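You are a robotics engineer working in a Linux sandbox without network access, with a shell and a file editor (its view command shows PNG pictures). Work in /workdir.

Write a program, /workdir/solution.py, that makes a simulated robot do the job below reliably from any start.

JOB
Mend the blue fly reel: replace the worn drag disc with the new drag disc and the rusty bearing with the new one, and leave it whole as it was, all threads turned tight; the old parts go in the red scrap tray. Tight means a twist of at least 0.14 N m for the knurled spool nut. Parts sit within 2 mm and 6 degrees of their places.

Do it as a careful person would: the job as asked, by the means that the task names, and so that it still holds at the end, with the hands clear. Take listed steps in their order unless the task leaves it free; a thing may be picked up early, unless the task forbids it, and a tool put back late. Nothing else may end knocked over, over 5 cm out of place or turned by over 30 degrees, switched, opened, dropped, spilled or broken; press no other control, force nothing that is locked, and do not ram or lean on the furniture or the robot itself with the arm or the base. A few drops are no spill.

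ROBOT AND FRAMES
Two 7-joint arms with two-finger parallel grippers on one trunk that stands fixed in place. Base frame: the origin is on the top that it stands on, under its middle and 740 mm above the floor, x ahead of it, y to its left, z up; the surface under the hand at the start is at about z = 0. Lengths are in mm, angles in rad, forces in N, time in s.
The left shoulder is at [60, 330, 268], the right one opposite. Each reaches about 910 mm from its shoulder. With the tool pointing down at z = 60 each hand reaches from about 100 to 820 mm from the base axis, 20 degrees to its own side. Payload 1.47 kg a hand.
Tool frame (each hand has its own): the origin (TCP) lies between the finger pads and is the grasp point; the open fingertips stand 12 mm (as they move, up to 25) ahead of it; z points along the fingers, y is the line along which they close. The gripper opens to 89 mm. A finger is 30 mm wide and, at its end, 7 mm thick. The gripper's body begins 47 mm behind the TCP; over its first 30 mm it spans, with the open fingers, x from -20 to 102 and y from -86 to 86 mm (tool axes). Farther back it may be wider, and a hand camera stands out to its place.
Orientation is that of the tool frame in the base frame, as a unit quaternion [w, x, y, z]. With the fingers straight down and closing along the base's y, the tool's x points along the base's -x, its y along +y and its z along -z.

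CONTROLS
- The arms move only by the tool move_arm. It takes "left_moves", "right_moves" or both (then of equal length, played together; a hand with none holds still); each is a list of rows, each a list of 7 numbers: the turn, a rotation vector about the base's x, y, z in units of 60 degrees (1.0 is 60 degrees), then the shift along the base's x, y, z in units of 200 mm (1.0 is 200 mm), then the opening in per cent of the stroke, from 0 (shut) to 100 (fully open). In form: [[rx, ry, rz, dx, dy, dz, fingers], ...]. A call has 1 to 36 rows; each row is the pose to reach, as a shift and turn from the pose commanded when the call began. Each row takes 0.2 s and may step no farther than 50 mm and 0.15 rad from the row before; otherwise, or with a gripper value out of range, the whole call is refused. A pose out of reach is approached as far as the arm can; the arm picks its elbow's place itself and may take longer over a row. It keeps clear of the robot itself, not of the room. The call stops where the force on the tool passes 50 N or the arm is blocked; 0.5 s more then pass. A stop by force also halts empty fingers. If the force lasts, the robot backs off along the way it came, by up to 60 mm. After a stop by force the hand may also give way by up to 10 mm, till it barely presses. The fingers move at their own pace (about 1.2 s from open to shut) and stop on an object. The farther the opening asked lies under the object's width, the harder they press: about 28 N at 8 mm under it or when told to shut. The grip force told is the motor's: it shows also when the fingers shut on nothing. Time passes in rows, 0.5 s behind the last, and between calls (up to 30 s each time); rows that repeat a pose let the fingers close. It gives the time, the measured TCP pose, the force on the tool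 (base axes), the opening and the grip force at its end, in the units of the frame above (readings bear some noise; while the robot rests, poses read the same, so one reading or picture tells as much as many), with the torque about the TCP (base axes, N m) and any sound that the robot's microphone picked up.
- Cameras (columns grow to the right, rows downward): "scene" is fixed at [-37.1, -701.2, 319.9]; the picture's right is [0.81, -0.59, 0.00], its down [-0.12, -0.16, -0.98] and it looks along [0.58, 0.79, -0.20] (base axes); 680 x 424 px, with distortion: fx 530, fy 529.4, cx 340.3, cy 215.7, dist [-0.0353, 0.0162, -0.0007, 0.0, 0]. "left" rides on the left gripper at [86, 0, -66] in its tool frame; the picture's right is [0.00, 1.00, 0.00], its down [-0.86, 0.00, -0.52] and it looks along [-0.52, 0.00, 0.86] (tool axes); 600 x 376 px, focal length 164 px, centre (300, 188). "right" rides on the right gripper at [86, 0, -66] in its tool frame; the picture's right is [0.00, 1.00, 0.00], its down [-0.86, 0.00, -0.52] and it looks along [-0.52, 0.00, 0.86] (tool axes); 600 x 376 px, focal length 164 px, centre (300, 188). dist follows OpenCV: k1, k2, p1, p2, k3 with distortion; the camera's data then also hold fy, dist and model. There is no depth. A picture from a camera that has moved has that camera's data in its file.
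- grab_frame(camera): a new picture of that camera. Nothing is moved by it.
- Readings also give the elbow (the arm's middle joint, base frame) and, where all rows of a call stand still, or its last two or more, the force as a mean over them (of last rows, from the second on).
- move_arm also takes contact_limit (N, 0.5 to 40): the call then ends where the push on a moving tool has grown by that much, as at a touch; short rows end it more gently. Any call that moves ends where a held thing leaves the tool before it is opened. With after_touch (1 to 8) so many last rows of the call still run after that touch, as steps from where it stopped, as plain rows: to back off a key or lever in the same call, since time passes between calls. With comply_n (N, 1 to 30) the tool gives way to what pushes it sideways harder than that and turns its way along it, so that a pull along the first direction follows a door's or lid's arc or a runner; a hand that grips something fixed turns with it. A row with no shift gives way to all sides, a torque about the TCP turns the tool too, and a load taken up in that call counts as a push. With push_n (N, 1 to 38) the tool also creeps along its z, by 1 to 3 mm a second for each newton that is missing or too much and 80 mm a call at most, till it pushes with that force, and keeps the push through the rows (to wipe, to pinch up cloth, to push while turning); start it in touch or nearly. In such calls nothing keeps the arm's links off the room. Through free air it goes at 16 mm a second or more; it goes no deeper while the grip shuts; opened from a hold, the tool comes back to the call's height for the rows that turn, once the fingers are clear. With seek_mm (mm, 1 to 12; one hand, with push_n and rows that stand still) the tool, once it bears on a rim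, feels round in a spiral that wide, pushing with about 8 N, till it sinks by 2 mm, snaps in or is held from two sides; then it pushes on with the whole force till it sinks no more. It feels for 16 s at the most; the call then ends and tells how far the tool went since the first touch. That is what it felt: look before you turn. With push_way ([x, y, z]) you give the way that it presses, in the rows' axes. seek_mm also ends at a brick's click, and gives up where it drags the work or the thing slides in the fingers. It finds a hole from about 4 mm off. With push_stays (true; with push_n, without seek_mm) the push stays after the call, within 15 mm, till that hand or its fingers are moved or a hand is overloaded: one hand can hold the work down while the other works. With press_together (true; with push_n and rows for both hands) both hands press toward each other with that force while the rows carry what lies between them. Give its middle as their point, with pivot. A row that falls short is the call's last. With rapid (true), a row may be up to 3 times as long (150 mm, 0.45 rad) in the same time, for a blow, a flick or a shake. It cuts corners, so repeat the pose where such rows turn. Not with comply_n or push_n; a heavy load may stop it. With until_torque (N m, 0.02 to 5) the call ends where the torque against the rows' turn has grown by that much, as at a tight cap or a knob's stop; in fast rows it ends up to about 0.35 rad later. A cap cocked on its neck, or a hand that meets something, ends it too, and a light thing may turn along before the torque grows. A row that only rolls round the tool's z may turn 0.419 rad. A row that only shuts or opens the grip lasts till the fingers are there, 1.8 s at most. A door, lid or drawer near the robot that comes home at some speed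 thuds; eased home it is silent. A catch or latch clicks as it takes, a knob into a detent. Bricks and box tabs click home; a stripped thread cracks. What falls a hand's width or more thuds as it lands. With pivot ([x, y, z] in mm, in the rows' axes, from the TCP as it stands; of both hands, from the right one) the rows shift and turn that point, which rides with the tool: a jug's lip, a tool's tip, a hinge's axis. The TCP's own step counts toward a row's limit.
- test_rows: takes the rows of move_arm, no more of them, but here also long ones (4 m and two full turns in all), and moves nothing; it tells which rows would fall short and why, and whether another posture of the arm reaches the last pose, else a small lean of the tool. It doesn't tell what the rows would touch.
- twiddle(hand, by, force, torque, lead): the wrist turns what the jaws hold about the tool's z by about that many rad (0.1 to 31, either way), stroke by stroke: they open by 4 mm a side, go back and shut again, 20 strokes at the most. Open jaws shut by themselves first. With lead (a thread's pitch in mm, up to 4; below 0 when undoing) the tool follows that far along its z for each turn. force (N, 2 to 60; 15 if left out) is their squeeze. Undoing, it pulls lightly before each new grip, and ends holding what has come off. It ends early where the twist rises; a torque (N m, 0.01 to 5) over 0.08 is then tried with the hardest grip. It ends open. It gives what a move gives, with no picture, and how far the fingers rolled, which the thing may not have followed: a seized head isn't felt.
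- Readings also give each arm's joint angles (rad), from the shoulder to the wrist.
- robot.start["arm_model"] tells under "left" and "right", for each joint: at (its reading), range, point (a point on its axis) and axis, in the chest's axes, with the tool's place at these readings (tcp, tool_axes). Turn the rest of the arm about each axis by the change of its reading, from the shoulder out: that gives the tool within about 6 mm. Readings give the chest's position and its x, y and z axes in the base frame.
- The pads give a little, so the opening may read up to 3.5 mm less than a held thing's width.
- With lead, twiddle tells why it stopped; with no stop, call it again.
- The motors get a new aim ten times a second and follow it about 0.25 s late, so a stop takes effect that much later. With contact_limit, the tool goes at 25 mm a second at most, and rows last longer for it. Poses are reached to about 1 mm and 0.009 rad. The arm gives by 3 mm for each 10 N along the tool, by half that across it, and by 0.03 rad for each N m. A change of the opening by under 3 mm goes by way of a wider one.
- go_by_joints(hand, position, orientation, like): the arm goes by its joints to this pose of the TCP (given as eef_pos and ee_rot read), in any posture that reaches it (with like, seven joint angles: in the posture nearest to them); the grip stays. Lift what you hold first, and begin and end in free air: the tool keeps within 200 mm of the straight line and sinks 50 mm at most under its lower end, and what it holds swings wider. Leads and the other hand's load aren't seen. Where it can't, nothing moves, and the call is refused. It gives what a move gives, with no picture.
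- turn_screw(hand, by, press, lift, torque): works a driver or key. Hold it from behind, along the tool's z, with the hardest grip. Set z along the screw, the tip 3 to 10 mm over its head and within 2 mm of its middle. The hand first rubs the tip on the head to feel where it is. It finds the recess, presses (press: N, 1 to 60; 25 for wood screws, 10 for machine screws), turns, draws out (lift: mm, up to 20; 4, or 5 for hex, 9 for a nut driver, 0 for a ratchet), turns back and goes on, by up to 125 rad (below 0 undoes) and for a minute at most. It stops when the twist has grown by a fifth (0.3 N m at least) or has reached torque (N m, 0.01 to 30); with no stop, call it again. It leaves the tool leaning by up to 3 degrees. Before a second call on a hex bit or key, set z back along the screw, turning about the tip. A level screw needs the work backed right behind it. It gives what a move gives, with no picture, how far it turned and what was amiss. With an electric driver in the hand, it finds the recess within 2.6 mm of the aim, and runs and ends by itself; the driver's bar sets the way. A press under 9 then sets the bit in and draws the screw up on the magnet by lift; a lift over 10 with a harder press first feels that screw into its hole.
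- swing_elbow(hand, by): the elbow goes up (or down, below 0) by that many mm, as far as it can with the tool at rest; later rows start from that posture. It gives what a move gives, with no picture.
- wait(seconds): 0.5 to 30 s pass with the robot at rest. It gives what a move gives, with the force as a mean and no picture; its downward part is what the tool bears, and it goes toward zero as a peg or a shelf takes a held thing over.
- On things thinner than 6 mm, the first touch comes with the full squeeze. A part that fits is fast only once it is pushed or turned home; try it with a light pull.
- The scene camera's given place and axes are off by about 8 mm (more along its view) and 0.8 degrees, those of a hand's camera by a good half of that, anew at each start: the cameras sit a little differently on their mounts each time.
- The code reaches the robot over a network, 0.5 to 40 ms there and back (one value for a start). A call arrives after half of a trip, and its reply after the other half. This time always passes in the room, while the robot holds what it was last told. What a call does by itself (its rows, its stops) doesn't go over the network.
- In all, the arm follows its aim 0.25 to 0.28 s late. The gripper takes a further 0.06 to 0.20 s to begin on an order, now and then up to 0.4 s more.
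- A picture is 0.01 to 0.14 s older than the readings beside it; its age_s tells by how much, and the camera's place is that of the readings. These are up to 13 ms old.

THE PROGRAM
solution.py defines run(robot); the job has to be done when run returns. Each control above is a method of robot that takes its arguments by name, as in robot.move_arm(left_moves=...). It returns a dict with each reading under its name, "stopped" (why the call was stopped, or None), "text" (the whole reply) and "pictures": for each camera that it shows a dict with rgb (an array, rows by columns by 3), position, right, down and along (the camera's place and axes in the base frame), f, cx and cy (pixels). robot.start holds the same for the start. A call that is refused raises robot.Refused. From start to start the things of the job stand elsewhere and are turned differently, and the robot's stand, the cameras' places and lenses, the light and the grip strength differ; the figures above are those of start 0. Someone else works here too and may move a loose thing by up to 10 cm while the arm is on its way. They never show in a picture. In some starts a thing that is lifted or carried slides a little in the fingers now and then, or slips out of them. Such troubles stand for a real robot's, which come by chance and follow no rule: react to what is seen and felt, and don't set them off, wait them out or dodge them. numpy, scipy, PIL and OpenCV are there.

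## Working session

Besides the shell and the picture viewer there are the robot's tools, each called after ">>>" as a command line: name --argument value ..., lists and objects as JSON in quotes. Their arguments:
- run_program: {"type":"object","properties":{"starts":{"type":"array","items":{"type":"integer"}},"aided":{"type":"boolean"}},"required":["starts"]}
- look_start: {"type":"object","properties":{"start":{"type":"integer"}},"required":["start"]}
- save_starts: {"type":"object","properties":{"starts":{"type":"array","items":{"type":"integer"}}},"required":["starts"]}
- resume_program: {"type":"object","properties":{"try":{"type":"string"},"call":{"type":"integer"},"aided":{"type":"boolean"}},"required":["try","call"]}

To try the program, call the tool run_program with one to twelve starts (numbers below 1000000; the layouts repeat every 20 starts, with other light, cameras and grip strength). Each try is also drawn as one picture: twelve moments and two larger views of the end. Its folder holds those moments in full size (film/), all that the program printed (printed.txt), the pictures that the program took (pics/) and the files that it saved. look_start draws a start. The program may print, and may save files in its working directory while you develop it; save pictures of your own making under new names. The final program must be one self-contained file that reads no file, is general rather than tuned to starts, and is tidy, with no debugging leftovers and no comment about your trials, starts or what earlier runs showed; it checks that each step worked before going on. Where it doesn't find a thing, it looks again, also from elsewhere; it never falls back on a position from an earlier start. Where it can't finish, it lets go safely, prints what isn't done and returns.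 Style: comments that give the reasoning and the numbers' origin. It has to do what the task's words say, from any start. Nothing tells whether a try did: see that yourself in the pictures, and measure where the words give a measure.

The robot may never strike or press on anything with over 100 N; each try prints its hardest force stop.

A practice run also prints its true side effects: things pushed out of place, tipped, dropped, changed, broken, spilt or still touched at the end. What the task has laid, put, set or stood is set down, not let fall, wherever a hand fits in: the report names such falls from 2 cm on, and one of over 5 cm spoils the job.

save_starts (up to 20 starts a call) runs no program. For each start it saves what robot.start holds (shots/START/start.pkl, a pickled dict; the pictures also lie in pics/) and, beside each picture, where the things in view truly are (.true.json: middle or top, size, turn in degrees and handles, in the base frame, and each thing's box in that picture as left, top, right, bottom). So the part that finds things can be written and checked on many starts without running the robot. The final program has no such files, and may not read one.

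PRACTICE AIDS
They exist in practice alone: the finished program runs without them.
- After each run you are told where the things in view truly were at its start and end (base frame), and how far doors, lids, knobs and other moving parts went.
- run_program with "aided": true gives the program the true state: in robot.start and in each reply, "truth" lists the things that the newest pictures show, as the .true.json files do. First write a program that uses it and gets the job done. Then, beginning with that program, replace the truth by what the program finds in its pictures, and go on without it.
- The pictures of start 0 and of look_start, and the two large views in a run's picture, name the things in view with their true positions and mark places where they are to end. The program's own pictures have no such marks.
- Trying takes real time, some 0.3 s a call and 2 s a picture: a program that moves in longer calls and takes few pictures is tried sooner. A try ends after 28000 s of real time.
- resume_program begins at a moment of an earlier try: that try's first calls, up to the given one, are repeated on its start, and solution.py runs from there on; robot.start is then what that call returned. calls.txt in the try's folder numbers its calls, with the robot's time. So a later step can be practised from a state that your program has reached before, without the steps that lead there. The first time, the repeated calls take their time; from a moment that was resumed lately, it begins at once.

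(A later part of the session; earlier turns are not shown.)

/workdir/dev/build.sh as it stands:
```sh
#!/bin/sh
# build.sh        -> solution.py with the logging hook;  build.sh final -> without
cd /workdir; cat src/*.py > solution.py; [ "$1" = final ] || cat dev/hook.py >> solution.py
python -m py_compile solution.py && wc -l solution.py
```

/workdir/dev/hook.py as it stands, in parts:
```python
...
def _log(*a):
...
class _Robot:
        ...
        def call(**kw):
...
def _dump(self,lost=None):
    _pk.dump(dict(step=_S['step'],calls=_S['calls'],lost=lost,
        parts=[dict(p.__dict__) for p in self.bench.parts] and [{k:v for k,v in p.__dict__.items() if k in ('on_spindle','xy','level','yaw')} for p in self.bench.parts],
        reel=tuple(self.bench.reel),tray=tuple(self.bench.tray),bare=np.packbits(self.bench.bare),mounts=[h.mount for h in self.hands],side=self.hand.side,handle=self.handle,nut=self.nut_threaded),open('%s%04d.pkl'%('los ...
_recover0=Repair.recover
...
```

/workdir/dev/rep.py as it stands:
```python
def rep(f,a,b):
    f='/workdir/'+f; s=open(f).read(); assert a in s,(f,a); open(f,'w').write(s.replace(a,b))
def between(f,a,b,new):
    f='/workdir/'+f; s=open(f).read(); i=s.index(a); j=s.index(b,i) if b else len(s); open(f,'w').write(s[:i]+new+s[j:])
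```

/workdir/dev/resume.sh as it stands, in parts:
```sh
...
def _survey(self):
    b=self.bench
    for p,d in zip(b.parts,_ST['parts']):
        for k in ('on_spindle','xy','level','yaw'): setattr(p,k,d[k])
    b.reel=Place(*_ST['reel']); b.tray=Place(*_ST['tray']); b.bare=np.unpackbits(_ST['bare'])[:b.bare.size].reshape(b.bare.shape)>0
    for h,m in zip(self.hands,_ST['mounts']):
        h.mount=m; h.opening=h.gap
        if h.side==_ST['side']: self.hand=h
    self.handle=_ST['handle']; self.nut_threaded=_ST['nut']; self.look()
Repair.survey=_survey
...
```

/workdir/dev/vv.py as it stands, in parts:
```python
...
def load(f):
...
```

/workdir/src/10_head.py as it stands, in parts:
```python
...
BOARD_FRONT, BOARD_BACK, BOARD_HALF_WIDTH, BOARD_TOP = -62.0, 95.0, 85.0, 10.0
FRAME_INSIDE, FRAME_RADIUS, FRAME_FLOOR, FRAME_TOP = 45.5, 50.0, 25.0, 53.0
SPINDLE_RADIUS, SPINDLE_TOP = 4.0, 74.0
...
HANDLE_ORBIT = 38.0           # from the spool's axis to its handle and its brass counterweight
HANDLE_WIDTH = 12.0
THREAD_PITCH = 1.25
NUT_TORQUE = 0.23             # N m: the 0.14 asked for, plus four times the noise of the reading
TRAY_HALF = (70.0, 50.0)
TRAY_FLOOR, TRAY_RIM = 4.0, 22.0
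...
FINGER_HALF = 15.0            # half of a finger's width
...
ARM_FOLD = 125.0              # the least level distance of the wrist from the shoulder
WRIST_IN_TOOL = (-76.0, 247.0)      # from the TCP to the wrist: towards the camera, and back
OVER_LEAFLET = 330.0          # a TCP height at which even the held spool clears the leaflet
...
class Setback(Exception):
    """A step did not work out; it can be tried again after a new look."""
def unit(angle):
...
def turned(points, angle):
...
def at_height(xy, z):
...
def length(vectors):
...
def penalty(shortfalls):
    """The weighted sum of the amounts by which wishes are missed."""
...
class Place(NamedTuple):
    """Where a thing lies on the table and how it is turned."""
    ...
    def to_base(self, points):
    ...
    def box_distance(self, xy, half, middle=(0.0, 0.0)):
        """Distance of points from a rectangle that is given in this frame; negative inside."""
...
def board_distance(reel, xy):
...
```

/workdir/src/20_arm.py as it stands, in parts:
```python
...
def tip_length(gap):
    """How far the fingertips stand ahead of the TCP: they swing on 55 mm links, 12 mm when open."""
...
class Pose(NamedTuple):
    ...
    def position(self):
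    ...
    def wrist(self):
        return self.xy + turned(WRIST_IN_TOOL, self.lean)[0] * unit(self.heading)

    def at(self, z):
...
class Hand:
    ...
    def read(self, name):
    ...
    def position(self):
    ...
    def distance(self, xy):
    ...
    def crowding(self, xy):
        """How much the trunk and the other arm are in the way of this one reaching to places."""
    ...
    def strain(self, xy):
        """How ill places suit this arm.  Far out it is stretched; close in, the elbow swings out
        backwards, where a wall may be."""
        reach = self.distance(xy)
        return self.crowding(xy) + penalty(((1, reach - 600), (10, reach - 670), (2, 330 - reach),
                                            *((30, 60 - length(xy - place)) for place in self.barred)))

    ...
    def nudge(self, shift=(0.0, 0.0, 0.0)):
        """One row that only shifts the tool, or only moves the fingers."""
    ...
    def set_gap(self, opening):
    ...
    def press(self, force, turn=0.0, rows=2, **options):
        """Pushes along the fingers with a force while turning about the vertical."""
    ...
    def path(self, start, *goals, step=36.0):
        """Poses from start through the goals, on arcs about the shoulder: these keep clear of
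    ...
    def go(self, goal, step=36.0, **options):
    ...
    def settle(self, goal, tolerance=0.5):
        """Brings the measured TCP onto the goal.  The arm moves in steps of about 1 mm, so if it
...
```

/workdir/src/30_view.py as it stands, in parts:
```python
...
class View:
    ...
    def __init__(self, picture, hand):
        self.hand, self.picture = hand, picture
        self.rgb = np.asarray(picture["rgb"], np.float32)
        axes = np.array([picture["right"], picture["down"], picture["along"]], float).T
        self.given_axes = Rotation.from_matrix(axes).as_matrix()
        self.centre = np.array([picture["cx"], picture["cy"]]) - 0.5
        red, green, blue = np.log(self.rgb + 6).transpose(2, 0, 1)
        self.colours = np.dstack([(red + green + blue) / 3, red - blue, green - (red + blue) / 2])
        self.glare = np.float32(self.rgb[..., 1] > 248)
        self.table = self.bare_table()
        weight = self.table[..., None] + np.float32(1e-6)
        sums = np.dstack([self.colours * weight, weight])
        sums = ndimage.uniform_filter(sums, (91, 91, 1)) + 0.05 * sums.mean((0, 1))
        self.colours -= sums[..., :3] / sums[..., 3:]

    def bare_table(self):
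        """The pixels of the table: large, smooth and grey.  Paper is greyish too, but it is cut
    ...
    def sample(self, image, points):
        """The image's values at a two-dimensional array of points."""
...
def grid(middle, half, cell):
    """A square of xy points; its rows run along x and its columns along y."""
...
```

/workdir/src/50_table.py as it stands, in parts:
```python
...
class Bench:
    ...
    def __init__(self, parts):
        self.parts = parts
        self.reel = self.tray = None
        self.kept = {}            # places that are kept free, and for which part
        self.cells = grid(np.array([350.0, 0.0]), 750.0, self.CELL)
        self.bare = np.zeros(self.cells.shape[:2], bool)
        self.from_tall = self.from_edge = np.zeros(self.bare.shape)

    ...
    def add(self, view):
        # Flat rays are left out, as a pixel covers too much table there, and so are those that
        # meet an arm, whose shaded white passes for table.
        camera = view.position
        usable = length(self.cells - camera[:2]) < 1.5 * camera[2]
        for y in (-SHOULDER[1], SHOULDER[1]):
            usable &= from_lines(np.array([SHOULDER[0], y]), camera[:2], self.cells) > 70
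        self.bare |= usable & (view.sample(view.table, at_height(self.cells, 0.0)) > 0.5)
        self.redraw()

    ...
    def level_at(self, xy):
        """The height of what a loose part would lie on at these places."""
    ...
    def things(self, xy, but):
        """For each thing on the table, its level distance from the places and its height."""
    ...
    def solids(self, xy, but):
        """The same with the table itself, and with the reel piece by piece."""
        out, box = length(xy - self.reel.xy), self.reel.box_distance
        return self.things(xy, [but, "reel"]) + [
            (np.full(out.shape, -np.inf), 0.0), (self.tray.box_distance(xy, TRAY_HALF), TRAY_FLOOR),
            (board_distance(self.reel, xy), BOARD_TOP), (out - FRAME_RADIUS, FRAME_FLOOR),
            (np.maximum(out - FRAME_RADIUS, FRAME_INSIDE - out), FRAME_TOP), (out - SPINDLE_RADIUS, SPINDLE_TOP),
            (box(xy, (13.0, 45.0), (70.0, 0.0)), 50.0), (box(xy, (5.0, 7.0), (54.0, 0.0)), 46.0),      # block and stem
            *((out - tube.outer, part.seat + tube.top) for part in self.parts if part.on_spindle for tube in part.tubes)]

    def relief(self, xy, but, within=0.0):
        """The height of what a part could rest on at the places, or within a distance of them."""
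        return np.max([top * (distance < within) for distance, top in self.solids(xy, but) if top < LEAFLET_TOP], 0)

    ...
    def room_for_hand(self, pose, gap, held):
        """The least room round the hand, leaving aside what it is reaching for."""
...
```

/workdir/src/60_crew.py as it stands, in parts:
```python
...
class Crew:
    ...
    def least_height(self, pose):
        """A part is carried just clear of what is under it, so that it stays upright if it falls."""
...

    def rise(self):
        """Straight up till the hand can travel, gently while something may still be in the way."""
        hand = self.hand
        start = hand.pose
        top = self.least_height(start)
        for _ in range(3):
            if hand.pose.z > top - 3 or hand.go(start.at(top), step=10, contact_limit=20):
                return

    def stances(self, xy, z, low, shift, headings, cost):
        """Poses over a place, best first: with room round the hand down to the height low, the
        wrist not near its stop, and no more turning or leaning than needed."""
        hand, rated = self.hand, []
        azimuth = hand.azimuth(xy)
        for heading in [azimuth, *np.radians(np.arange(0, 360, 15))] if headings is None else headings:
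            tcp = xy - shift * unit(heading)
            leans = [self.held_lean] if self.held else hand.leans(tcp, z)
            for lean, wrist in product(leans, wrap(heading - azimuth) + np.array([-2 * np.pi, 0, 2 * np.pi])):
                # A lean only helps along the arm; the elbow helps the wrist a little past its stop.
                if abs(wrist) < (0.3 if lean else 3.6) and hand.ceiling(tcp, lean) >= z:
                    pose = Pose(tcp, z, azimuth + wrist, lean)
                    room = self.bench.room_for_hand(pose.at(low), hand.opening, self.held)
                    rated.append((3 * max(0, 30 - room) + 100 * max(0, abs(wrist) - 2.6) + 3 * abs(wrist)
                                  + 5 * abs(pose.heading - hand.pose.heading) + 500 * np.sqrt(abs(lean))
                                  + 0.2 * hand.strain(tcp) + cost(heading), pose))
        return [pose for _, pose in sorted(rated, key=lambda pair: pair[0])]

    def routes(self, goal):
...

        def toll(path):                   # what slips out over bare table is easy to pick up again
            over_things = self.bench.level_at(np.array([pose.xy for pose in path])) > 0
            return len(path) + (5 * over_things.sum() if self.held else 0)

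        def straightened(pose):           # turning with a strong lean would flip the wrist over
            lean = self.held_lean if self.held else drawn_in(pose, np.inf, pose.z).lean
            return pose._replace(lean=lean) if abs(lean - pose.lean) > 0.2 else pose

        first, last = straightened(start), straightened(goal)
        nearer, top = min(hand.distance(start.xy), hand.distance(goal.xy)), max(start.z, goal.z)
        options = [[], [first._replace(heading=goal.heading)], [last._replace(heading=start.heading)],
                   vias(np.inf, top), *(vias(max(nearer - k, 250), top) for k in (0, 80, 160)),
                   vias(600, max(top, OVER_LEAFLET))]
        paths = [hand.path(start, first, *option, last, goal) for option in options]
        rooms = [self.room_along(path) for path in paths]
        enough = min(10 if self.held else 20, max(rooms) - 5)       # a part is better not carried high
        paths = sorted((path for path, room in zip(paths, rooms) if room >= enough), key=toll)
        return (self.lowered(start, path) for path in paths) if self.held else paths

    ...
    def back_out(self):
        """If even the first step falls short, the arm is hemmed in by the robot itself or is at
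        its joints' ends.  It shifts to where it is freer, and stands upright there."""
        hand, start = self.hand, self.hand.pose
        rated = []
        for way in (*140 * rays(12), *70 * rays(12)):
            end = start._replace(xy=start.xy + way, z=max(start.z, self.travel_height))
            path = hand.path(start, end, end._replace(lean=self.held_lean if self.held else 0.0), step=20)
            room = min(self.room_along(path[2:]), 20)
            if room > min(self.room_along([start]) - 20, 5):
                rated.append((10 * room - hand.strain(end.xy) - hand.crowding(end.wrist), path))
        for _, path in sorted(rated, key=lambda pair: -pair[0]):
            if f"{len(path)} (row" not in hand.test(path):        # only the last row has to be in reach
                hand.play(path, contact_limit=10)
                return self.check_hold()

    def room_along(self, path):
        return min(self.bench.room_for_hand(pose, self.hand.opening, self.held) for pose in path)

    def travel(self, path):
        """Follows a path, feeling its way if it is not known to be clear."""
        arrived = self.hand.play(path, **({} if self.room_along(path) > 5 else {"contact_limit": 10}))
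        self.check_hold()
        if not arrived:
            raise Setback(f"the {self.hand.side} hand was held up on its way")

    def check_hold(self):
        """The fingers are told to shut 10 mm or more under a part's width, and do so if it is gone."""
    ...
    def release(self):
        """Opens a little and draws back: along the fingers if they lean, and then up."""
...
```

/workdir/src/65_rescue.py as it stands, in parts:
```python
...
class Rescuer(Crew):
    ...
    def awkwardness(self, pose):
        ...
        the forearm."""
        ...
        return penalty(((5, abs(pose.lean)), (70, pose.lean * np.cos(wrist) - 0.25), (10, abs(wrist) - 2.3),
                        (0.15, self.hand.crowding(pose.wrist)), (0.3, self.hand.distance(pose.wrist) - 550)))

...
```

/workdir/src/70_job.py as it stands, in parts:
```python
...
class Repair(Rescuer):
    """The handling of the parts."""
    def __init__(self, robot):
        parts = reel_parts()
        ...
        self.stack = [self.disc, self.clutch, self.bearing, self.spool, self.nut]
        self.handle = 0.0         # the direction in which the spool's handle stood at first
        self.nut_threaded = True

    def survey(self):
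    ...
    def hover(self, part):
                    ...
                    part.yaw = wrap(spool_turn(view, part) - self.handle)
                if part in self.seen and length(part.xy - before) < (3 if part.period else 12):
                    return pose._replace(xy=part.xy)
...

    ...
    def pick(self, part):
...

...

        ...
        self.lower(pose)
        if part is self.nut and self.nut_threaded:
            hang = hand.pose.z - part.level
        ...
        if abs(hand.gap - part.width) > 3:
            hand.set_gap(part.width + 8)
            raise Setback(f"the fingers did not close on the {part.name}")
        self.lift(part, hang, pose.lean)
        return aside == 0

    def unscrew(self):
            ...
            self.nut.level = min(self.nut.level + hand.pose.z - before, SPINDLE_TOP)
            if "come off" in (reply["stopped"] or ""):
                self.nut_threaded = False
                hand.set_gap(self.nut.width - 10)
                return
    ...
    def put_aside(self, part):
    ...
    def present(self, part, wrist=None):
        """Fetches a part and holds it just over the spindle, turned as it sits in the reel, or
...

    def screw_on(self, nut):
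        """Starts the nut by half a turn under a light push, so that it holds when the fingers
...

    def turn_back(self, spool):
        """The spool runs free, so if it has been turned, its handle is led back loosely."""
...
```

```bash
cd /workdir; cat > dev/maps.py <<'E'
import sys,re; sys.path.insert(0,'dev')
from vv import *
import json
ims=[]
for d in sys.argv[1:]:
    s=int(d.split('start')[1])%20
    t=[]
    for f in glob.glob(f'shots/{s}/pics/*.true.json'):
        x=json.load(open(f)); t+=x if isinstance(x,list) else x['things']
    im=cv2.imread(d+'/map.png'); L=[x for x in t if 'leaf' in x['name']]
    if L:
        L=L[0]; pl=Place(np.array(L['centre'][:2]),np.radians(L['yaw'])); c=pl.to_base([(-210,-96),(210,-96),(210,96),(-210,96)])
        cv2.polylines(im,[np.round(np.c_[(750-c[:,1])/5,(1100-c[:,0])/5]).astype(np.int32)],True,(255,255,255),1)
    cv2.putText(im,d[5:],(2,50),0,0.4,(255,255,255)); ims.append(im[30:270])
while len(ims)%4: ims.append(0*ims[0])
cv2.imwrite('pics/t.png',np.vstack([np.hstack(ims[i:i+4]) for i in range(0,len(ims),4)]))
E
python dev/maps.py runs/030_start*
```

```text
(no output)
```

View /workdir/pics/t.png

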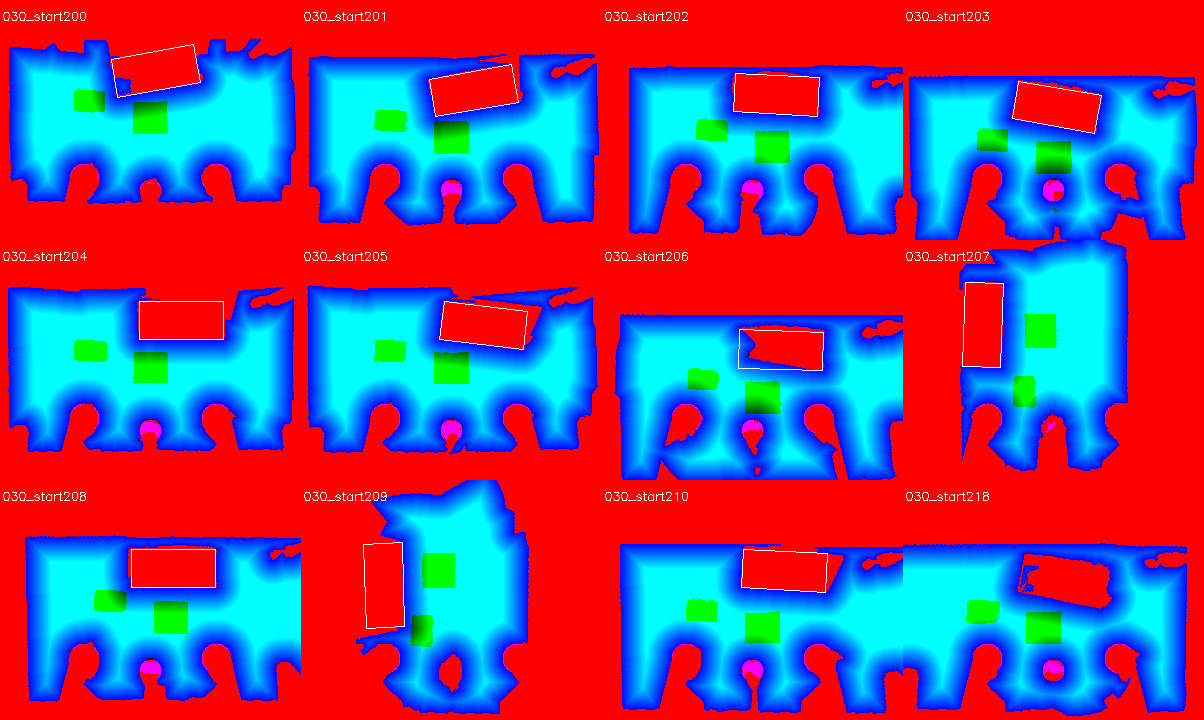

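```bash
cd /workdir; cat > dev/t_table.py <<'E'
import sys,json; sys.path.insert(0,'dev')
from vv import *
def leaf(s):
    for f in glob.glob(f'shots/{s%20}/pics/*.true.json'):
        x=json.load(open(f))
        for L in (x if isinstance(x,list) else x['things']):
            if 'leaf' in L['name']: return Place(np.array(L['centre'][:2]),np.radians(L['yaw']))
    return Place(np.array([446.,-48]),np.radians(-101))
if __name__=='__main__':
  for d in sys.argv[1:]:
    L=leaf(int(d.split('start')[1])); cells=grid(L.xy,230,5.); inside=L.box_distance(cells,(210,96))<-10
    ref={}; good=[]; bad=[]
    for f in sorted(glob.glob(d+'/v*.pkl'))[:48]:
        v,P=load(f); r,g,b=np.log(v.rgb+6).transpose(2,0,1); raw=np.dstack([(r+g+b)/3,r-b,g-(r+b)/2])
        lab,n=ndimage.label(v.table)
        if n==0: continue
        ref.setdefault(P['side'],np.median(raw[v.table],0))
        for k in range(1,n+1):
            m=lab==k; c=np.median(raw[m],0)-ref[P['side']]
            ate=((v.sample(m,at_height(cells,0.))>.5)&inside&(length(cells-v.position[:2])<1.5*v.position[2])).sum()
            (bad if ate>3 else good).append((*c,ate,int(f[-7:-4]),m.sum()))
    good=np.array(good); print(d[5:],'good',np.round(np.percentile(good[:,:3],[0,5,95,100],axis=0).T,2).tolist())
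    for x in bad: print('    bad',np.round(x,2).tolist())
E
OMP_NUM_THREADS=1 python dev/t_table.py runs/030_start20[0-6] runs/030_start218
```

```text
030_start200 good [[-0.27, -0.21, 0.08, 0.18], [-0.04, -0.02, 0.02, 0.03], [-0.0, -0.0, 0.0, 0.0]]
    bad [0.0, 0.19, 0.01, 112.0, 12.0, 9710.0]
    bad [0.11, 0.22, 0.01, 148.0, 13.0, 7462.0]
    bad [-0.05, 0.18, 0.01, 114.0, 16.0, 10408.0]
    bad [-0.03, 0.23, 0.01, 171.0, 17.0, 8244.0]
030_start201 good [[-0.34, -0.24, 0.03, 0.22], [-0.08, -0.04, 0.06, 0.09], [-0.02, -0.01, 0.0, 0.0]]
    bad [0.07, 0.1, -0.0, 42.0, 23.0, 6225.0]
030_start202 good [[-0.23, -0.2, 0.08, 0.15], [-0.04, -0.04, 0.02, 0.12], [-0.02, -0.0, 0.0, 0.0]]
030_start203 good [[-0.26, -0.23, 0.1, 0.17], [-0.06, -0.04, 0.02, 0.12], [-0.02, -0.0, 0.0, 0.0]]
030_start204 good [[-0.25, -0.22, 0.07, 0.32], [-0.04, -0.03, 0.01, 0.02], [-0.02, -0.0, 0.0, 0.0]]
030_start205 good [[-0.19, -0.16, 0.05, 0.16], [-0.03, -0.03, 0.01, 0.02], [-0.0, -0.0, 0.0, 0.0]]
030_start206 good [[-0.34, -0.22, 0.16, 0.25], [-0.17, -0.04, 0.11, 0.15], [-0.05, -0.01, 0.0, 0.0]]
    bad [0.21, 0.18, 0.01, 284.0, 45.0, 14758.0]
030_start218 good [[-0.28, -0.17, 0.1, 0.17], [-0.04, -0.04, 0.01, 0.22], [-0.0, -0.0, 0.0, 0.0]]
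    bad [0.05, 0.25, 0.01, 199.0, 27.0, 8823.0]
```

```bash
cd /workdir; for x in "203 sits" "207 did.not.close" ; do set -- $x; n=$(grep "!! .*$2" runs/030_start$1/log.txt | head -1 | sed -E 's/^\[([0-9]+).*/\1/'); echo == $1 $n; dev/sg 030_start$1 $((n-14)) $((n+1)) 140; grep "PIC" runs/030_start$1/log.txt | awk -v a=$n '{n=substr($1,2)+0} n>a-14&&n<=a'; done; dev/rl 030.207 030.206 030.208
```

```text
== 203 323
[309 803]   . r n4 contact=20 [180.2, 133.2, 112] h90 F [0.5, -0.1, -0.6] g 29.6  
[309 803] PICK right new bearing
[310 804]   . r n1 [180.3, 133.2, 111.9] h90 F [-0.1, 0.4, -0.1] g 35.6  
[312 806]   . r n7 [179.7, 111.9, 112.7] h75 F [0.5, 0.1, 0.5] g 35.6  
[314 807]    sees spool [260, 150, 0] | new bearing [180, 122, 0]
[315 809]   . r n1 [176.9, 112, 112.6] h75 F [0.4, 0.4, 0.2] g 35.6  
[316 814]   . r n20 contact=6 [177, 112, 54.7] h75 F [-1.3, 0, 0.3] g 35.6  
[317 815]   . r n5 contact=6 [176.5, 112.6, 40.6] h75 F [0.3, 0.2, 0] g 35.6  
[318 816]   . r n5 contact=6 [176.8, 112, 27.6] h75 F [-0.9, 0.4, 0.7] g 35.6  
[319 817]   . r n1 [176.9, 112, 26.3] h75 F [-0.1, 0.1, -0.4] g 35.6  
[320 819]   . r n1 [176.9, 112.1, 26.8] h75 F [-1.3, 0.2, -0.5] g 22.2  
[321 820]   . r n3 contact=20 [177, 111.7, 46.9] h74 F [-0.6, 0.6, -1] g 22.2  
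[323 821] RECOVER right new bearing
[323 821] LAY_ASIDE right
[314 807] PIC v031 hover 
[323 821] PIC v032 present 
== 207 174
[161 436]    sees spool [500, -90, 0] | new drag disc [692, -156, 0]
[161 436] TURN True -63.5 true nan
[163 438]   . r n5 [691.2, -156.5, 113.2] h60 F [0.6, 0.1, 0.3] g 64.1  
[165 439]    sees spool [500, -89, 0] | new drag disc [692, -157, 0]
[166 441]   . r n1 [691.3, -156.7, 113.6] h60 F [-0.5, 0, -0.7] g 64.1  
[167 446]   . r n20 contact=6 [692.7, -156.4, 54.7] h60 F [-0.7, 0.7, 0.4] g 64.1  
[168 447]   . r n6 contact=6 [692.3, -155, 37.9] h60 F [-0.4, 0.3, 0.4] g 64.1  
[169 448]   . r n1 [692.2, -156.7, 36.9] h60 F [0.9, -0.5, 0.6] g 64.1  
[170 449]   . r n4 contact=6 [692.8, -156.1, 25.2] h60 F [0.1, 0.3, 0.6] g 64.1  
[171 450]   . r n1 [691.2, -156.8, 23.6] h60 F [0.5, -0.7, -0.2] g 64.1  
[172 451]   . r n1 [691.2, -156.7, 23.7] h60 F [0.1, 0, 0.2] g 64.1  
[173 452]   . r n1 [692.4, -156.6, 24.2] h60 F [0.2, -0.3, 1.7] g 40.0  
[174 453]   . r n1 [692.1, -156.5, 23.9] h60 F [-0.6, -0.1, -0.2] g 58.1  
[174 453] !! pick Setback('the fingers did not close on the new drag disc')
[174 453] RECOVER right new drag disc
[175 457]   . r n9 contact=20 [692.1, -156.8, 110.9] h60 F [0.1, 0.1, -1.2] g 58.1  
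[175 457] RETRIEVE right new drag disc
[161 436] PIC v018 measure_turn 
[165 439] PIC v019 hover 
== 030.207
174 !! pick ('did not close on the new drag disc')
202  L 0 n6 m 0.56 [594.5,-131.9,6.6] tilt 7 dir 171 None
230  L 1 n6 m 0.70 [595.7,-132.3,6.7] tilt 8 dir -2 None
== 030.206
83 !! pick ('the spool has left the fingers')
110  L 0 n6 m 0.82 [146.1,-53,61.1] tilt 20 dir 43 None
113 GRIP #0 m -20 (best -20) [156.4,-43.3,99.8] h43 rel 119 lean -20 -> 0 w25 clear 11.3
118 !! salvage ('the spool has left the fingers')
146  L 1 n6 m 0.90 [146,-51.8,60.6] tilt 16 dir 30 None
150 GRIP #0 m -25 (best -25) [149.7,-49.7,102.8] h-150 rel -73 lean 20 -> 4 w25 clear 11.4
193  L 2 n6 m 0.96 [216.5,105.3,15.2] tilt 2 dir -87 None
== 030.208
123 !! lay_aside ('the clutch plate has left the fingers')
150  L 0 n6 m 0.86 [140.4,-80.2,1.2] tilt 0 dir -26 None
```

```bash
cd /workdir; python - <<'E'
import sys; sys.path.insert(0,'dev')
from rep import *
rep('src/30_view.py','''        self.table = self.bare_table()
''','''        self.table = self.bare_table()
        self.warmth = cv2.GaussianBlur(red - blue, (0, 0), 2.0)
''')
rep('src/50_table.py','''        self.bare |= usable & (view.sample(view.table, at_height(self.cells, 0.0)) > 0.5)
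''','''        # So does the leaflet's shaded back, but it is warmer by 0.1 to 0.25, the table by 0.04 at most.
        if view.table.any():
            self.warmths.setdefault(view.hand, []).append(np.median(view.warmth[view.table]))
            table = view.table & (view.warmth < np.median(self.warmths[view.hand]) + 0.07)
            self.bare |= usable & (view.sample(table, at_height(self.cells, 0.0)) > 0.5)
''')
rep('src/50_table.py','''        self.kept = {} ''','''        self.handle = 0.0         # the direction in which the spool's handle stood at first
        self.warmths = {}         # for each hand, how warm the table has looked in its pictures
        self.kept = {} ''')
rep('src/70_job.py','''        self.handle = 0.0         # the direction in which the spool's handle stood at first
''','')
rep('src/70_job.py','self.handle','self.bench.handle')
rep('dev/hook.py','handle=self.handle','handle=self.bench.handle'); rep('dev/resume.sh','self.handle=','self.bench.handle=')
between('src/50_table.py','        return self.things(xy, [but, "reel"]) + [','    def relief','''        solids = [(np.full(out.shape, -np.inf), 0.0), (self.tray.box_distance(xy, TRAY_HALF), TRAY_FLOOR),
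                  (board_distance(self.reel, xy), BOARD_TOP), (out - SPINDLE_RADIUS, SPINDLE_TOP),
                  (out - FRAME_RADIUS, FRAME_FLOOR), (np.maximum(out - FRAME_RADIUS, FRAME_INSIDE - out), FRAME_TOP),
                  (box(xy, (13.0, 45.0), (70.0, 0.0)), 50.0), (box(xy, (5.0, 7.0), (54.0, 0.0)), 46.0)]   # block, stem
        for part in self.parts:
            if part.on_spindle:
                solids += [(out - tube.outer, part.seat + tube.top) for tube in part.tubes]
            if part.on_spindle and part.radius > HANDLE_ORBIT:
                handle = self.reel.xy + HANDLE_ORBIT * unit(self.handle + part.yaw)
                solids.append((length(xy - handle) - HANDLE_WIDTH / 2, HANDLE_TOP))
        return self.things(xy, [but, "reel"]) + solids

''')
rep('src/10_head.py','HANDLE_WIDTH = 12.0','HANDLE_WIDTH, HANDLE_TOP = 12.0, 76.0')
rep('src/20_arm.py','''        return self.xy + turned(WRIST_IN_TOOL, self.lean)[0] * unit(self.heading)''','''        return self.xy - WRIST_IN_TOOL[1] * np.sin(self.lean) * unit(self.heading)''')
rep('src/10_head.py',"# from the TCP to the wrist: towards the camera, and back","# from the TCP to the wrist: away from the shoulder, and back")
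rep('src/65_rescue.py','self.hand.distance(pose.wrist) - 550','self.hand.distance(pose.wrist) - 600')
between('src/60_crew.py','        def toll(path):','        def straightened','''        def toll(path, rooms):            # what slips out over bare table is easy to pick up again
            over_things = self.bench.level_at(np.array([pose.xy for pose in path])) > 0
            return len(path) + np.maximum(20 - rooms, 0).sum() + (5 * over_things.sum() if self.held else 0)

''')
between('src/60_crew.py','        paths = [hand.path(start, first, *option','        return (self.lowered','''        paths = [hand.path(start, first, *option, last, goal) for option in options]
        rated = sorted(((path, self.room_along(path)) for path in paths), key=lambda pair: toll(*pair))
        enough = min(10, max(rooms.min() for _, rooms in rated) - 5)
        paths = [path for path, rooms in rated if rooms.min() >= enough]
''')
rep('src/60_crew.py','''        return min(self.bench.room_for_hand(pose, self.hand.opening, self.held) for pose in path)''','''        return np.array([self.bench.room_for_hand(pose, self.hand.opening, self.held) for pose in path])''')
rep('src/60_crew.py','if self.room_along(path) > 5 else','if self.room_along(path).min() > 5 else')
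rep('src/60_crew.py','''            room = min(self.room_along(path[2:]), 20)
            if room > min(self.room_along([start]) - 20, 5):
                rated.append((10 * room - hand.strain(end.xy) - hand.crowding(end.wrist), path))''','''            rooms = np.minimum(self.room_along(path), 20)
            if rooms.min() > min(rooms[0] - 20, 5):
                rated.append((10 * rooms[2:].min() - hand.strain(end.xy) - hand.crowding(end.wrist), path))''')
rep('src/70_job.py','< (3 if part.period else 12)','< (3 if part.period else 6)')
E
grep -n "room_along" src/*.py | cut -c1-120; dev/resume.sh runs/030_start210/state0302.pkl; cat >> solution.py <<'E'
def _exp(self,nut):
    pose=self.present(nut,wrist=1.4); hand=self.hand
    for off in ((0,0),(1,0),(0,1.5),(-2,0),(0,-3)):
        p=pose._replace(xy=pose.xy+off); hand.go(p.at(p.z+5)); hand.go(p,step=3); hand.settle(p); _log('OFF',off)
        hand.press(6,rows=4)
        hand.press(6,turn=-2.9,rows=10,until_torque=0.12)
        hand.nudge((0,0,2)); hand.nudge((0,0,1.5)); r=self.hand.call('wait',seconds=0.5); _log('PULL',hand.read('ft_force'))
        hand.press(3,turn=2.9,rows=10); hand.press(2,turn=0.5,rows=2)
        if not hand.go(hand.pose.at(p.z+5),step=2,contact_limit=10): _log('STUCK'); break
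Repair.steps=lambda s:[('x',lambda n:_exp(s,n),s.nut)]
Repair.insist=lambda s,f,p:f(p)
E
```

```text
src/60_crew.py:106:        rated = sorted(((path, self.room_along(path)) for path in paths), key=lambda pair: toll(*pair
src/60_crew.py:152:            rooms = np.minimum(self.room_along(path), 20)
src/60_crew.py:160:    def room_along(self, path):
src/60_crew.py:165:        arrived = self.hand.play(path, **({} if self.room_along(path).min() > 5 else {"contact_limit"
1890 solution.py
```

>>> resume_program --try "030_start210" --call 302

```text
start 210: the program ran to its end; ended at 772 s after 91 calls; force stops 0; side effects: none; picture: runs/031_start210/film.png
truly, at the start (base frame, mm): new drag disc middle [300.0, -187.0, 5.0], turned 27.0 degrees; new bearing middle [206.0, -178.0, 4.0], turned -122.0 degrees; reel spool middle [198.0, -50.0, 52.0], turned -90.0 degrees; knurled spool nut middle [198.0, -50.0, 72.0], turned -90.0 degrees; red scrap tray top [298.0, 250.0, 4.0], turned -93.0 degrees; reel leaflet middle [498.0, -160.0, 133.0], turned -93.0 degrees; scrap tray middle [298.0, 250.0, 11.0], turned -93.0 degrees
truly, at the end (base frame, mm): new drag disc middle [198.0, -50.0, 30.0], turned 0.0 degrees; new bearing middle [198.0, -50.0, 49.0], turned -122.0 degrees; reel spool middle [198.0, -50.0, 52.0], turned -90.0 degrees; knurled spool nut middle [201.0, 90.0, 6.0], turned 105.0 degrees; worn drag disc middle [299.0, 267.0, 9.0], turned -15.0 degrees; rusty bearing middle [295.0, 217.0, 8.0], turned -12.0 degrees; red scrap tray top [298.0, 250.0, 4.0], turned -93.0 degrees; reel leaflet middle [498.0, -160.0, 133.0], turned -93.0 degrees
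The reel is mended and the old parts are in the tray.
```

```bash
cd /workdir; grep -E "OFF|push_n|PULL|STUCK|contact=10" runs/031_start210/log.txt | sed -E 's/el \[.*j \[[^]]*\]//; s/move_arm . (left_mo|right_m)//' | cut -c1-150
```

```text
[327 677] OFF (0, 0)
[328 678]   . =4 push_n=6 [198.6, -50.3, 102.0] h150 F [-4.0, -1.2, 7.9] g 26.8  
[329 681]   . =10 push_n=6 until_t=0.12 [197.4, -49.8, 101.1] h-16 F [-3.5, 1.3, 6.1] g 26.8  
[332 683] PULL [-2.2, 3.3, -4.6]
[333 686]   . =10 push_n=3 [198.6, -50.2, 101.6] h150 F [-0.3, 0.6, 3.7] g 26.8  
[334 686]   . =2 push_n=2 [199.1, -49.9, 101.6] h179 F [-1.6, -1.4, 4.3] g 26.8  
[335 688]   . =5 contact=10 [198.7, -50.7, 108.8] h179 F [-0.1, -0.3, -0.1] g 26.8  
[338 691] OFF (1, 0)
[339 693]   . =4 push_n=6 [199.6, -51.0, 102.1] h150 F [-1.9, -1.0, 5.9] g 27.1  
[340 695]   . =10 push_n=6 until_t=0.12 [196.4, -49.5, 101.1] h-16 F [-10.6, 1.3, 6.1] g 27.1  
[343 698] PULL [-6.2, 8.9, -6.7]
[344 700]   . =10 push_n=3 [199.2, -50.6, 101.2] h150 F [-4.2, 1.9, 1.8] g 27.1  
[345 701]   . =2 push_n=2 [199.5, -50.3, 101.3] h179 F [-2.3, 2.7, 3.8] g 27.1  
[346 703]   . =5 contact=10 [200.0, -51.5, 108.0] h178 F [0.2, 0.3, -0.3] g 27.1  
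[350 707] OFF (0, 1.5)
[351 708]   . =4 push_n=6 [198.8, -50.4, 101.4] h150 F [-1.6, -3.1, 6.7] g 27.1  
[352 711]   . =10 push_n=6 until_t=0.12 [197.2, -49.6, 100.4] h-16 F [-3.9, -1.6, 4.6] g 27.1  
[355 713] PULL [-2.1, 3.2, -5.1]
[356 716]   . =10 push_n=3 [199.1, -50.1, 101.4] h150 F [-1.7, -2.0, 1.4] g 27.1  
[357 717]   . =2 push_n=2 [199.0, -49.7, 101.4] h179 F [-1.1, -0.4, 2.9] g 27.1  
[358 718]   . =5 contact=10 [199.0, -49.4, 108.0] h179 F [0.8, 0.9, -0.9] g 27.1  
[362 722] OFF (-2, 0)
[363 724]   . =4 push_n=6 [197.8, -49.9, 101.3] h150 F [-0.6, 0.3, 6.8] g 27.1  
[364 726]   . =10 push_n=6 until_t=0.12 [198.5, -50.0, 100.5] h-16 F [3.5, -0.2, 6.1] g 27.1  
[367 729] PULL [3.4, 5.5, -2.5]
[368 731]   . =10 push_n=3 [197.7, -50.4, 101.3] h150 F [-0.6, 1.6, 2.9] g 27.1  
[369 732]   . =2 push_n=2 [197.6, -50.5, 101.4] h179 F [1.4, 3.3, 1.4] g 27.1  
[370 734]   . =5 contact=10 [197.9, -51.2, 108.1] h179 F [0.2, -0.2, -0.4] g 27.1  
[375 738] OFF (0, -3)
[376 740]   . =4 push_n=6 [199.6, -53.6, 101.4] h150 F [-0.2, -1.3, 7.5] g 27.1  
[377 742]   . =10 push_n=6 until_t=0.12 [199.3, -52.8, 101.4] h-16 F [-0.1, -2.0, 7.2] g 27.1  
[380 745] PULL [0.1, 0.8, -1.0]
[381 748]   . =10 push_n=3 [200.3, -53.5, 101.4] h150 F [0.2, -0.3, 4.1] g 27.1  
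[382 748]   . =2 push_n=2 [199.6, -53.5, 101.5] h179 F [-0.4, 0.0, -0.3] g 27.1  
[383 750]   . =5 contact=10 [199.9, -53.8, 107.8] h178 F [0.0, 0.1, -0.3] g 27.1  
```

```bash
cd /workdir; python - <<'E'
import sys; sys.path.insert(0,'dev')
from rep import *
J='src/70_job.py'
rep(J,'        self.nut_threaded = True\n','')
rep(J,'if part is self.nut and self.nut_threaded:','if part is self.nut and part.on_spindle:')
rep(J,'''            hand.set_gap(part.width + 8)
            raise Setback(f"the fingers did not close''','''            hand.set_gap(part.width + 8)
            part.on_spindle = False
            raise Setback(f"the fingers did not close''')
rep(J,'''            if "come off" in (reply["stopped"] or ""):
                self.nut_threaded = False
''','''            if "come off" in (reply["stopped"] or "") or hand.gap < self.nut.width / 2:
''')
between(J,'    def screw_on(','    def turn_back','''    def start_thread(self, nut):
        """Gives the nut half a turn under a light push, so that it stays when the fingers first
        open, and tries it with a light pull."""
        self.present(nut, wrist=1.4)
        hand = self.hand
        hand.press(6, rows=4)
        self.check_hold()
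        before = hand.pose.heading
        hand.press(6, turn=-2.9, rows=10, until_torque=0.12)
        hand.nudge((0, 0, 4.5))                 # the arm gives: 2 mm undo the push, the rest pull with 7 N
        pull = -hand.call("wait", seconds=0.5)[f"{hand.side}_ft_force"][2]
        hand.nudge((0, 0, -2.5))
        self.check_hold()
        if pull < 2:
            hand.press(2, turn=before - hand.pose.heading + 0.3, rows=10)
            raise Setback("the spool nut has not taken the thread")
        self.held, nut.on_spindle, nut.xy, nut.level = None, True, self.bench.reel.xy, SPINDLE_TOP - 1
        hand.set_gap(nut.width + 8)

    def screw_on(self, nut):
        """Runs the nut down and tightens it.  The turns that this takes tell that it is home."""
        if nut.on_spindle:
            self.put_aside(nut)
        self.start_thread(nut)
        hand = self.hand
        for _ in range(5):
            # The fingers are kept high on the nut, or they would push the spool's handle round.
            hand.settle(hand.pose._replace(xy=nut.xy, z=nut.level + 3.7 + tip_length(nut.width)))
            reply = hand.call("twiddle", hand=hand.side, by=31, force=20, lead=THREAD_PITCH, torque=NUT_TORQUE)
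            hand.opening = hand.gap
            nut.level = max(nut.level - THREAD_PITCH * reply["fingers rolled"] / (2 * np.pi), nut.seat)
            if reply["stopped"]:
                break
        nut.on_spindle = hand.gap > nut.width / 2
        self.rise()
        if "torque asked" not in (reply["stopped"] or "") or nut.level > nut.seat + 1.5:
            raise Setback(f"the spool nut did not run down and tighten ({reply['stopped']})")

''')
between('src/60_crew.py','    def rise(self):','    def stances','''    def rise(self):
        """Straight up till the hand can travel, gently while something may still be in the way."""
        hand, part, start = self.hand, self.held, self.hand.pose
        top = self.least_height(start)
        for _ in range(3):
            if hand.pose.z > top - 3 or hand.go(start.at(top), step=10, contact_limit=15):
                return
            if part and hand.read("ft_force")[2] < -20:       # what is caught fast is not torn loose
                hand.go(start, step=3, contact_limit=30)
                part.on_spindle = length(start.xy - self.bench.reel.xy) < FINGER_HALF
                self.release()
                raise Setback(f"the {part.name} does not come free")

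''')
rep('dev/hook.py',',nut=self.nut_threaded','')
rep('dev/resume.sh'," self.nut_threaded=_ST['nut'];","")
E
grep -h "contact=20" runs/030_*/log.txt runs/023_*/log.txt runs/025*/log.txt | grep stopped | sed -E 's/el \[.*j \[[^]]*\]//' | cut -c1-130 | head -20; grep -h twiddle runs/030_start200/log.txt | sed -E 's/el \[.*j \[[^]]*\]//' | cut -c1-250
```

```text
[83 352]   . move_arm l left_mo=6 contact=20 [147.6, -51.0, 142.9] h-90 F [-1.1, -0.1, 0.5] g 15.4  stopped in row 6 (left hand): 
[119 411]   . move_arm l left_mo=1 contact=20 [156.5, -42.1, 153.8] h44 F [0.3, -0.2, -0.1] g 11.4  stopped in row 1 (left hand): 
[275 658]   . move_arm l left_mo=5 contact=20 [500.6, -92.4, 67.8] h0 F [-0.4, -0.5, -0.3] g 15.1  stopped in row 1 (left hand): t
[430 854]   . move_arm l left_mo=7 contact=20 [185.0, -60.2, 79.8] h-162 F [-0.4, -0.4, 1.3] g 8.5  stopped in row 4 (left hand): 
[58 162]   . twiddle r by=-31 force=25 lead=-1.25 torque=0.5 [348.3, 0.2, 97.6] h-155 F [-0.4, 0.1, -0.8] g 41.0   fingers rolled: -17.453 strokes: 6
[59 237]   . twiddle r by=-31 force=25 lead=-1.25 torque=0.5 [348.0, -0.2, 101.4] h-155 F [0.0, 0.2, 0.3] g 41.0   fingers rolled: -15.708 strokes: 6
[60 268]   . twiddle r by=-31 force=25 lead=-1.25 torque=0.5 [347.4, -0.4, 108.1] h-155 F [0.6, -0.1, -0.7] g 26.9  it has come off its thread and is still held fingers rolled: -6.283 strokes: 3
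[336 759]   . twiddle r by=31 force=20 lead=1.25 torque=0.23 [348.0, 0.6, 98.9] h-101 F [-0.5, -0.1, -0.1] g 41.3   fingers rolled: 16.93 strokes: 6
[339 822]   . twiddle r by=31 force=20 lead=1.25 torque=0.23 [348.3, -0.1, 95.3] h-102 F [0.5, -0.4, -1.2] g 41.3   fingers rolled: 15.708 strokes: 6
[344 849]   . twiddle r by=31 force=20 lead=1.25 torque=0.23 [347.9, 0.5, 94.7] h9 F [-0.3, 0.0, 0.2] g 41.7  the twist at the wrist rose to the torque asked for fingers rolled: 1.92 strokes: 3
```

```bash
cd /workdir; python - <<'E'
import sys; sys.path.insert(0,'dev')
from rep import *
rep('src/20_arm.py','''        return self.crowding(xy) + penalty(((1, reach - 600), (10, reach - 670), (2, 330 - reach),
                                            *((30, 60 - length(xy - place)) for place in self.barred)))''','''        return (self.crowding(xy) + penalty((30, 60 - length(xy - place)) for place in self.barred)
                + penalty(((1, reach - 600), (10, reach - 670), (2, 330 - reach), (10, 215 - reach))))''')
E
n=$(grep "!! .*cannot" runs/030_start218/log.txt | head -1 | sed -E 's/^\[([0-9]+).*/\1/'); dev/sg 030_start218 $((n-22)) $((n+50)) 150 | grep -v " n1 " | head -50
```

```text
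[166 458]   . l n9 contact=20 [299, 333.7, 112.8] h0 F [-0.3, 0.7, 0] g 58.2  
[168 459]   . l n3 [272.7, 350, 112.9] h-0 F [1.1, 0.3, -0.3] g 58.2  
[170 460]    sees spool [289, 200, 0] | rusty bearing [302, 385, 4] | worn drag disc [300, 334, 4] | tray [298, 351]
[170 460] STEP new drag disc cpu 21
[170 460] PICK left new drag disc
[170 460] REST left
[172 464]   . l n14 [419.2, 297.1, 498.8] h-5 F [0.7, -0.2, -0.5] g 58.2  
[173 466] MEASURE_TURN right new drag disc
[175 470]   . r n20 [-38.9, -155.3, 468.8] h15 F [0.4, -0.1, 0.9] g 64.4  
[176 474]   . r n11 [-39.9, -152.2, 113.4] h15 F [0.9, -0.5, 0.3] g 64.4  
[178 475]    sees new drag disc [30, -136, 0]
[178 475] TURN True 3.0 true nan
     test x9 meet the robot's body;  no clear posture
[187 475] !! pick Setback('the right hand cannot get to [  30. -136.]')
[187 475] RECOVER right new drag disc
[187 475] RETRIEVE right new drag disc
[187 475] REST right
[189 481]   . r n20 [195.3, -146.2, 500.7] h9 F [0.4, 0.6, -0.1] g 64.4  
[190 484]   . r n11 [418.7, -296, 500.5] h5 F [-0.7, 0.1, 0] g 64.4  
[191 486]   . go_by_joints r positio=3 orienta=4 like=7 [418.8, -296.2, 500.8] h5 F [-0.9, -0.3, 0.9] g 64.4  
[195 493]   . l n20 [282.2, -44.8, 498.3] h-126 F [-0.7, 0, -0.4] g 88.8  
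[196 497]   . l n20 [115.3, -133.9, 125.4] h180 F [-0.8, 0, 0.3] g 88.8  
     test x2 meet the other arm;  another posture)
[202 500]   . l n3 [95.7, -133.8, 125.2] h180 F [-0.1, 0.6, -0.9] g 88.8  
     test x1 meet the other arm;  no clear posture
[207 502]   . l n5 [112.1, -114.2, 123.9] h-165 F [-1, -0.1, 0.3] g 88.8  
     test x2 meet the other arm;  another posture)
[213 508]   . l n20 [112, -111.2, 329.4] h-78 F [-0.4, -0.6, -0.4] g 88.8  
[214 513]   . l n20 [109.8, -107.7, 330.2] h56 F [0, 0, -0.4] g 88.8  
[215 516]   . l n12 [108.7, -107.4, 121.7] h90 F [0.2, -0.8, 0.5] g 88.8  
[217 517] LIE new drag disc case 0 n4 at [30, -136] merit 0.94 [29, -134.8, 8.6] tilt 9 dir -137 None cpu 4
[217 517] PICK left new drag disc
[218 523] MEASURE_TURN left new drag disc
[220 527]   . l n20 [103, -111.9, 117.8] h-37 F [-0.2, -0.4, -0.6] g 64.2  
[221 532]   . l n20 [97.7, -116.6, 112.3] h-165 F [-0.2, -0.9, 0.7] g 64.2  
[223 533]    sees spool nut [160, -79, 0] | new drag disc [29, -135, 0] | new bearing [214, -98, 0]
[223 533] TURN True 2.9 true nan
[225 537]   . l n12 [26.7, -135.6, 112] h-120 F [0.3, -0.6, -1] g 64.2  
[227 538]    sees new drag disc [29, -135, 0]
[229 544]   . l n20 contact=6 [30.6, -134.6, 53] h-120 F [0.9, 0.1, 0.3] g 64.2  
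[230 546]   . l n5 contact=6 [28.9, -135.6, 38.1] h-120 F [0.1, 0.1, 0.2] g 64.2  
[231 547]   . l n5 contact=6 [30.5, -134.9, 25.1] h-120 F [0.4, 0.2, -0.5] g 64.2  
[234 550]   . l n2 contact=20 [29, -134.8, 37.8] h-120 F [0, 0.7, 0.1] g 49.7  
```

```bash
cd /workdir; dev/build.sh; cp -r src dev/old/src_032; (echo '_FIRST=[0,0,1,2,2,3,4,5,6,7,7,8]; _PER=1; _RANGE=(5,75)'; cat dev/inject.py) >> solution.py; python -m pyflakes solution.py 2>/dev/null | head; (OMP_NUM_THREADS=1 timeout 100 python dev/t_lie.py 100 23.118-0 | tail -3)
```

```text
1903 solution.py
new drag disc 0 ok [] | bad 1 23.118-0(t0 s0.95 e4/10)
time 4.7
```

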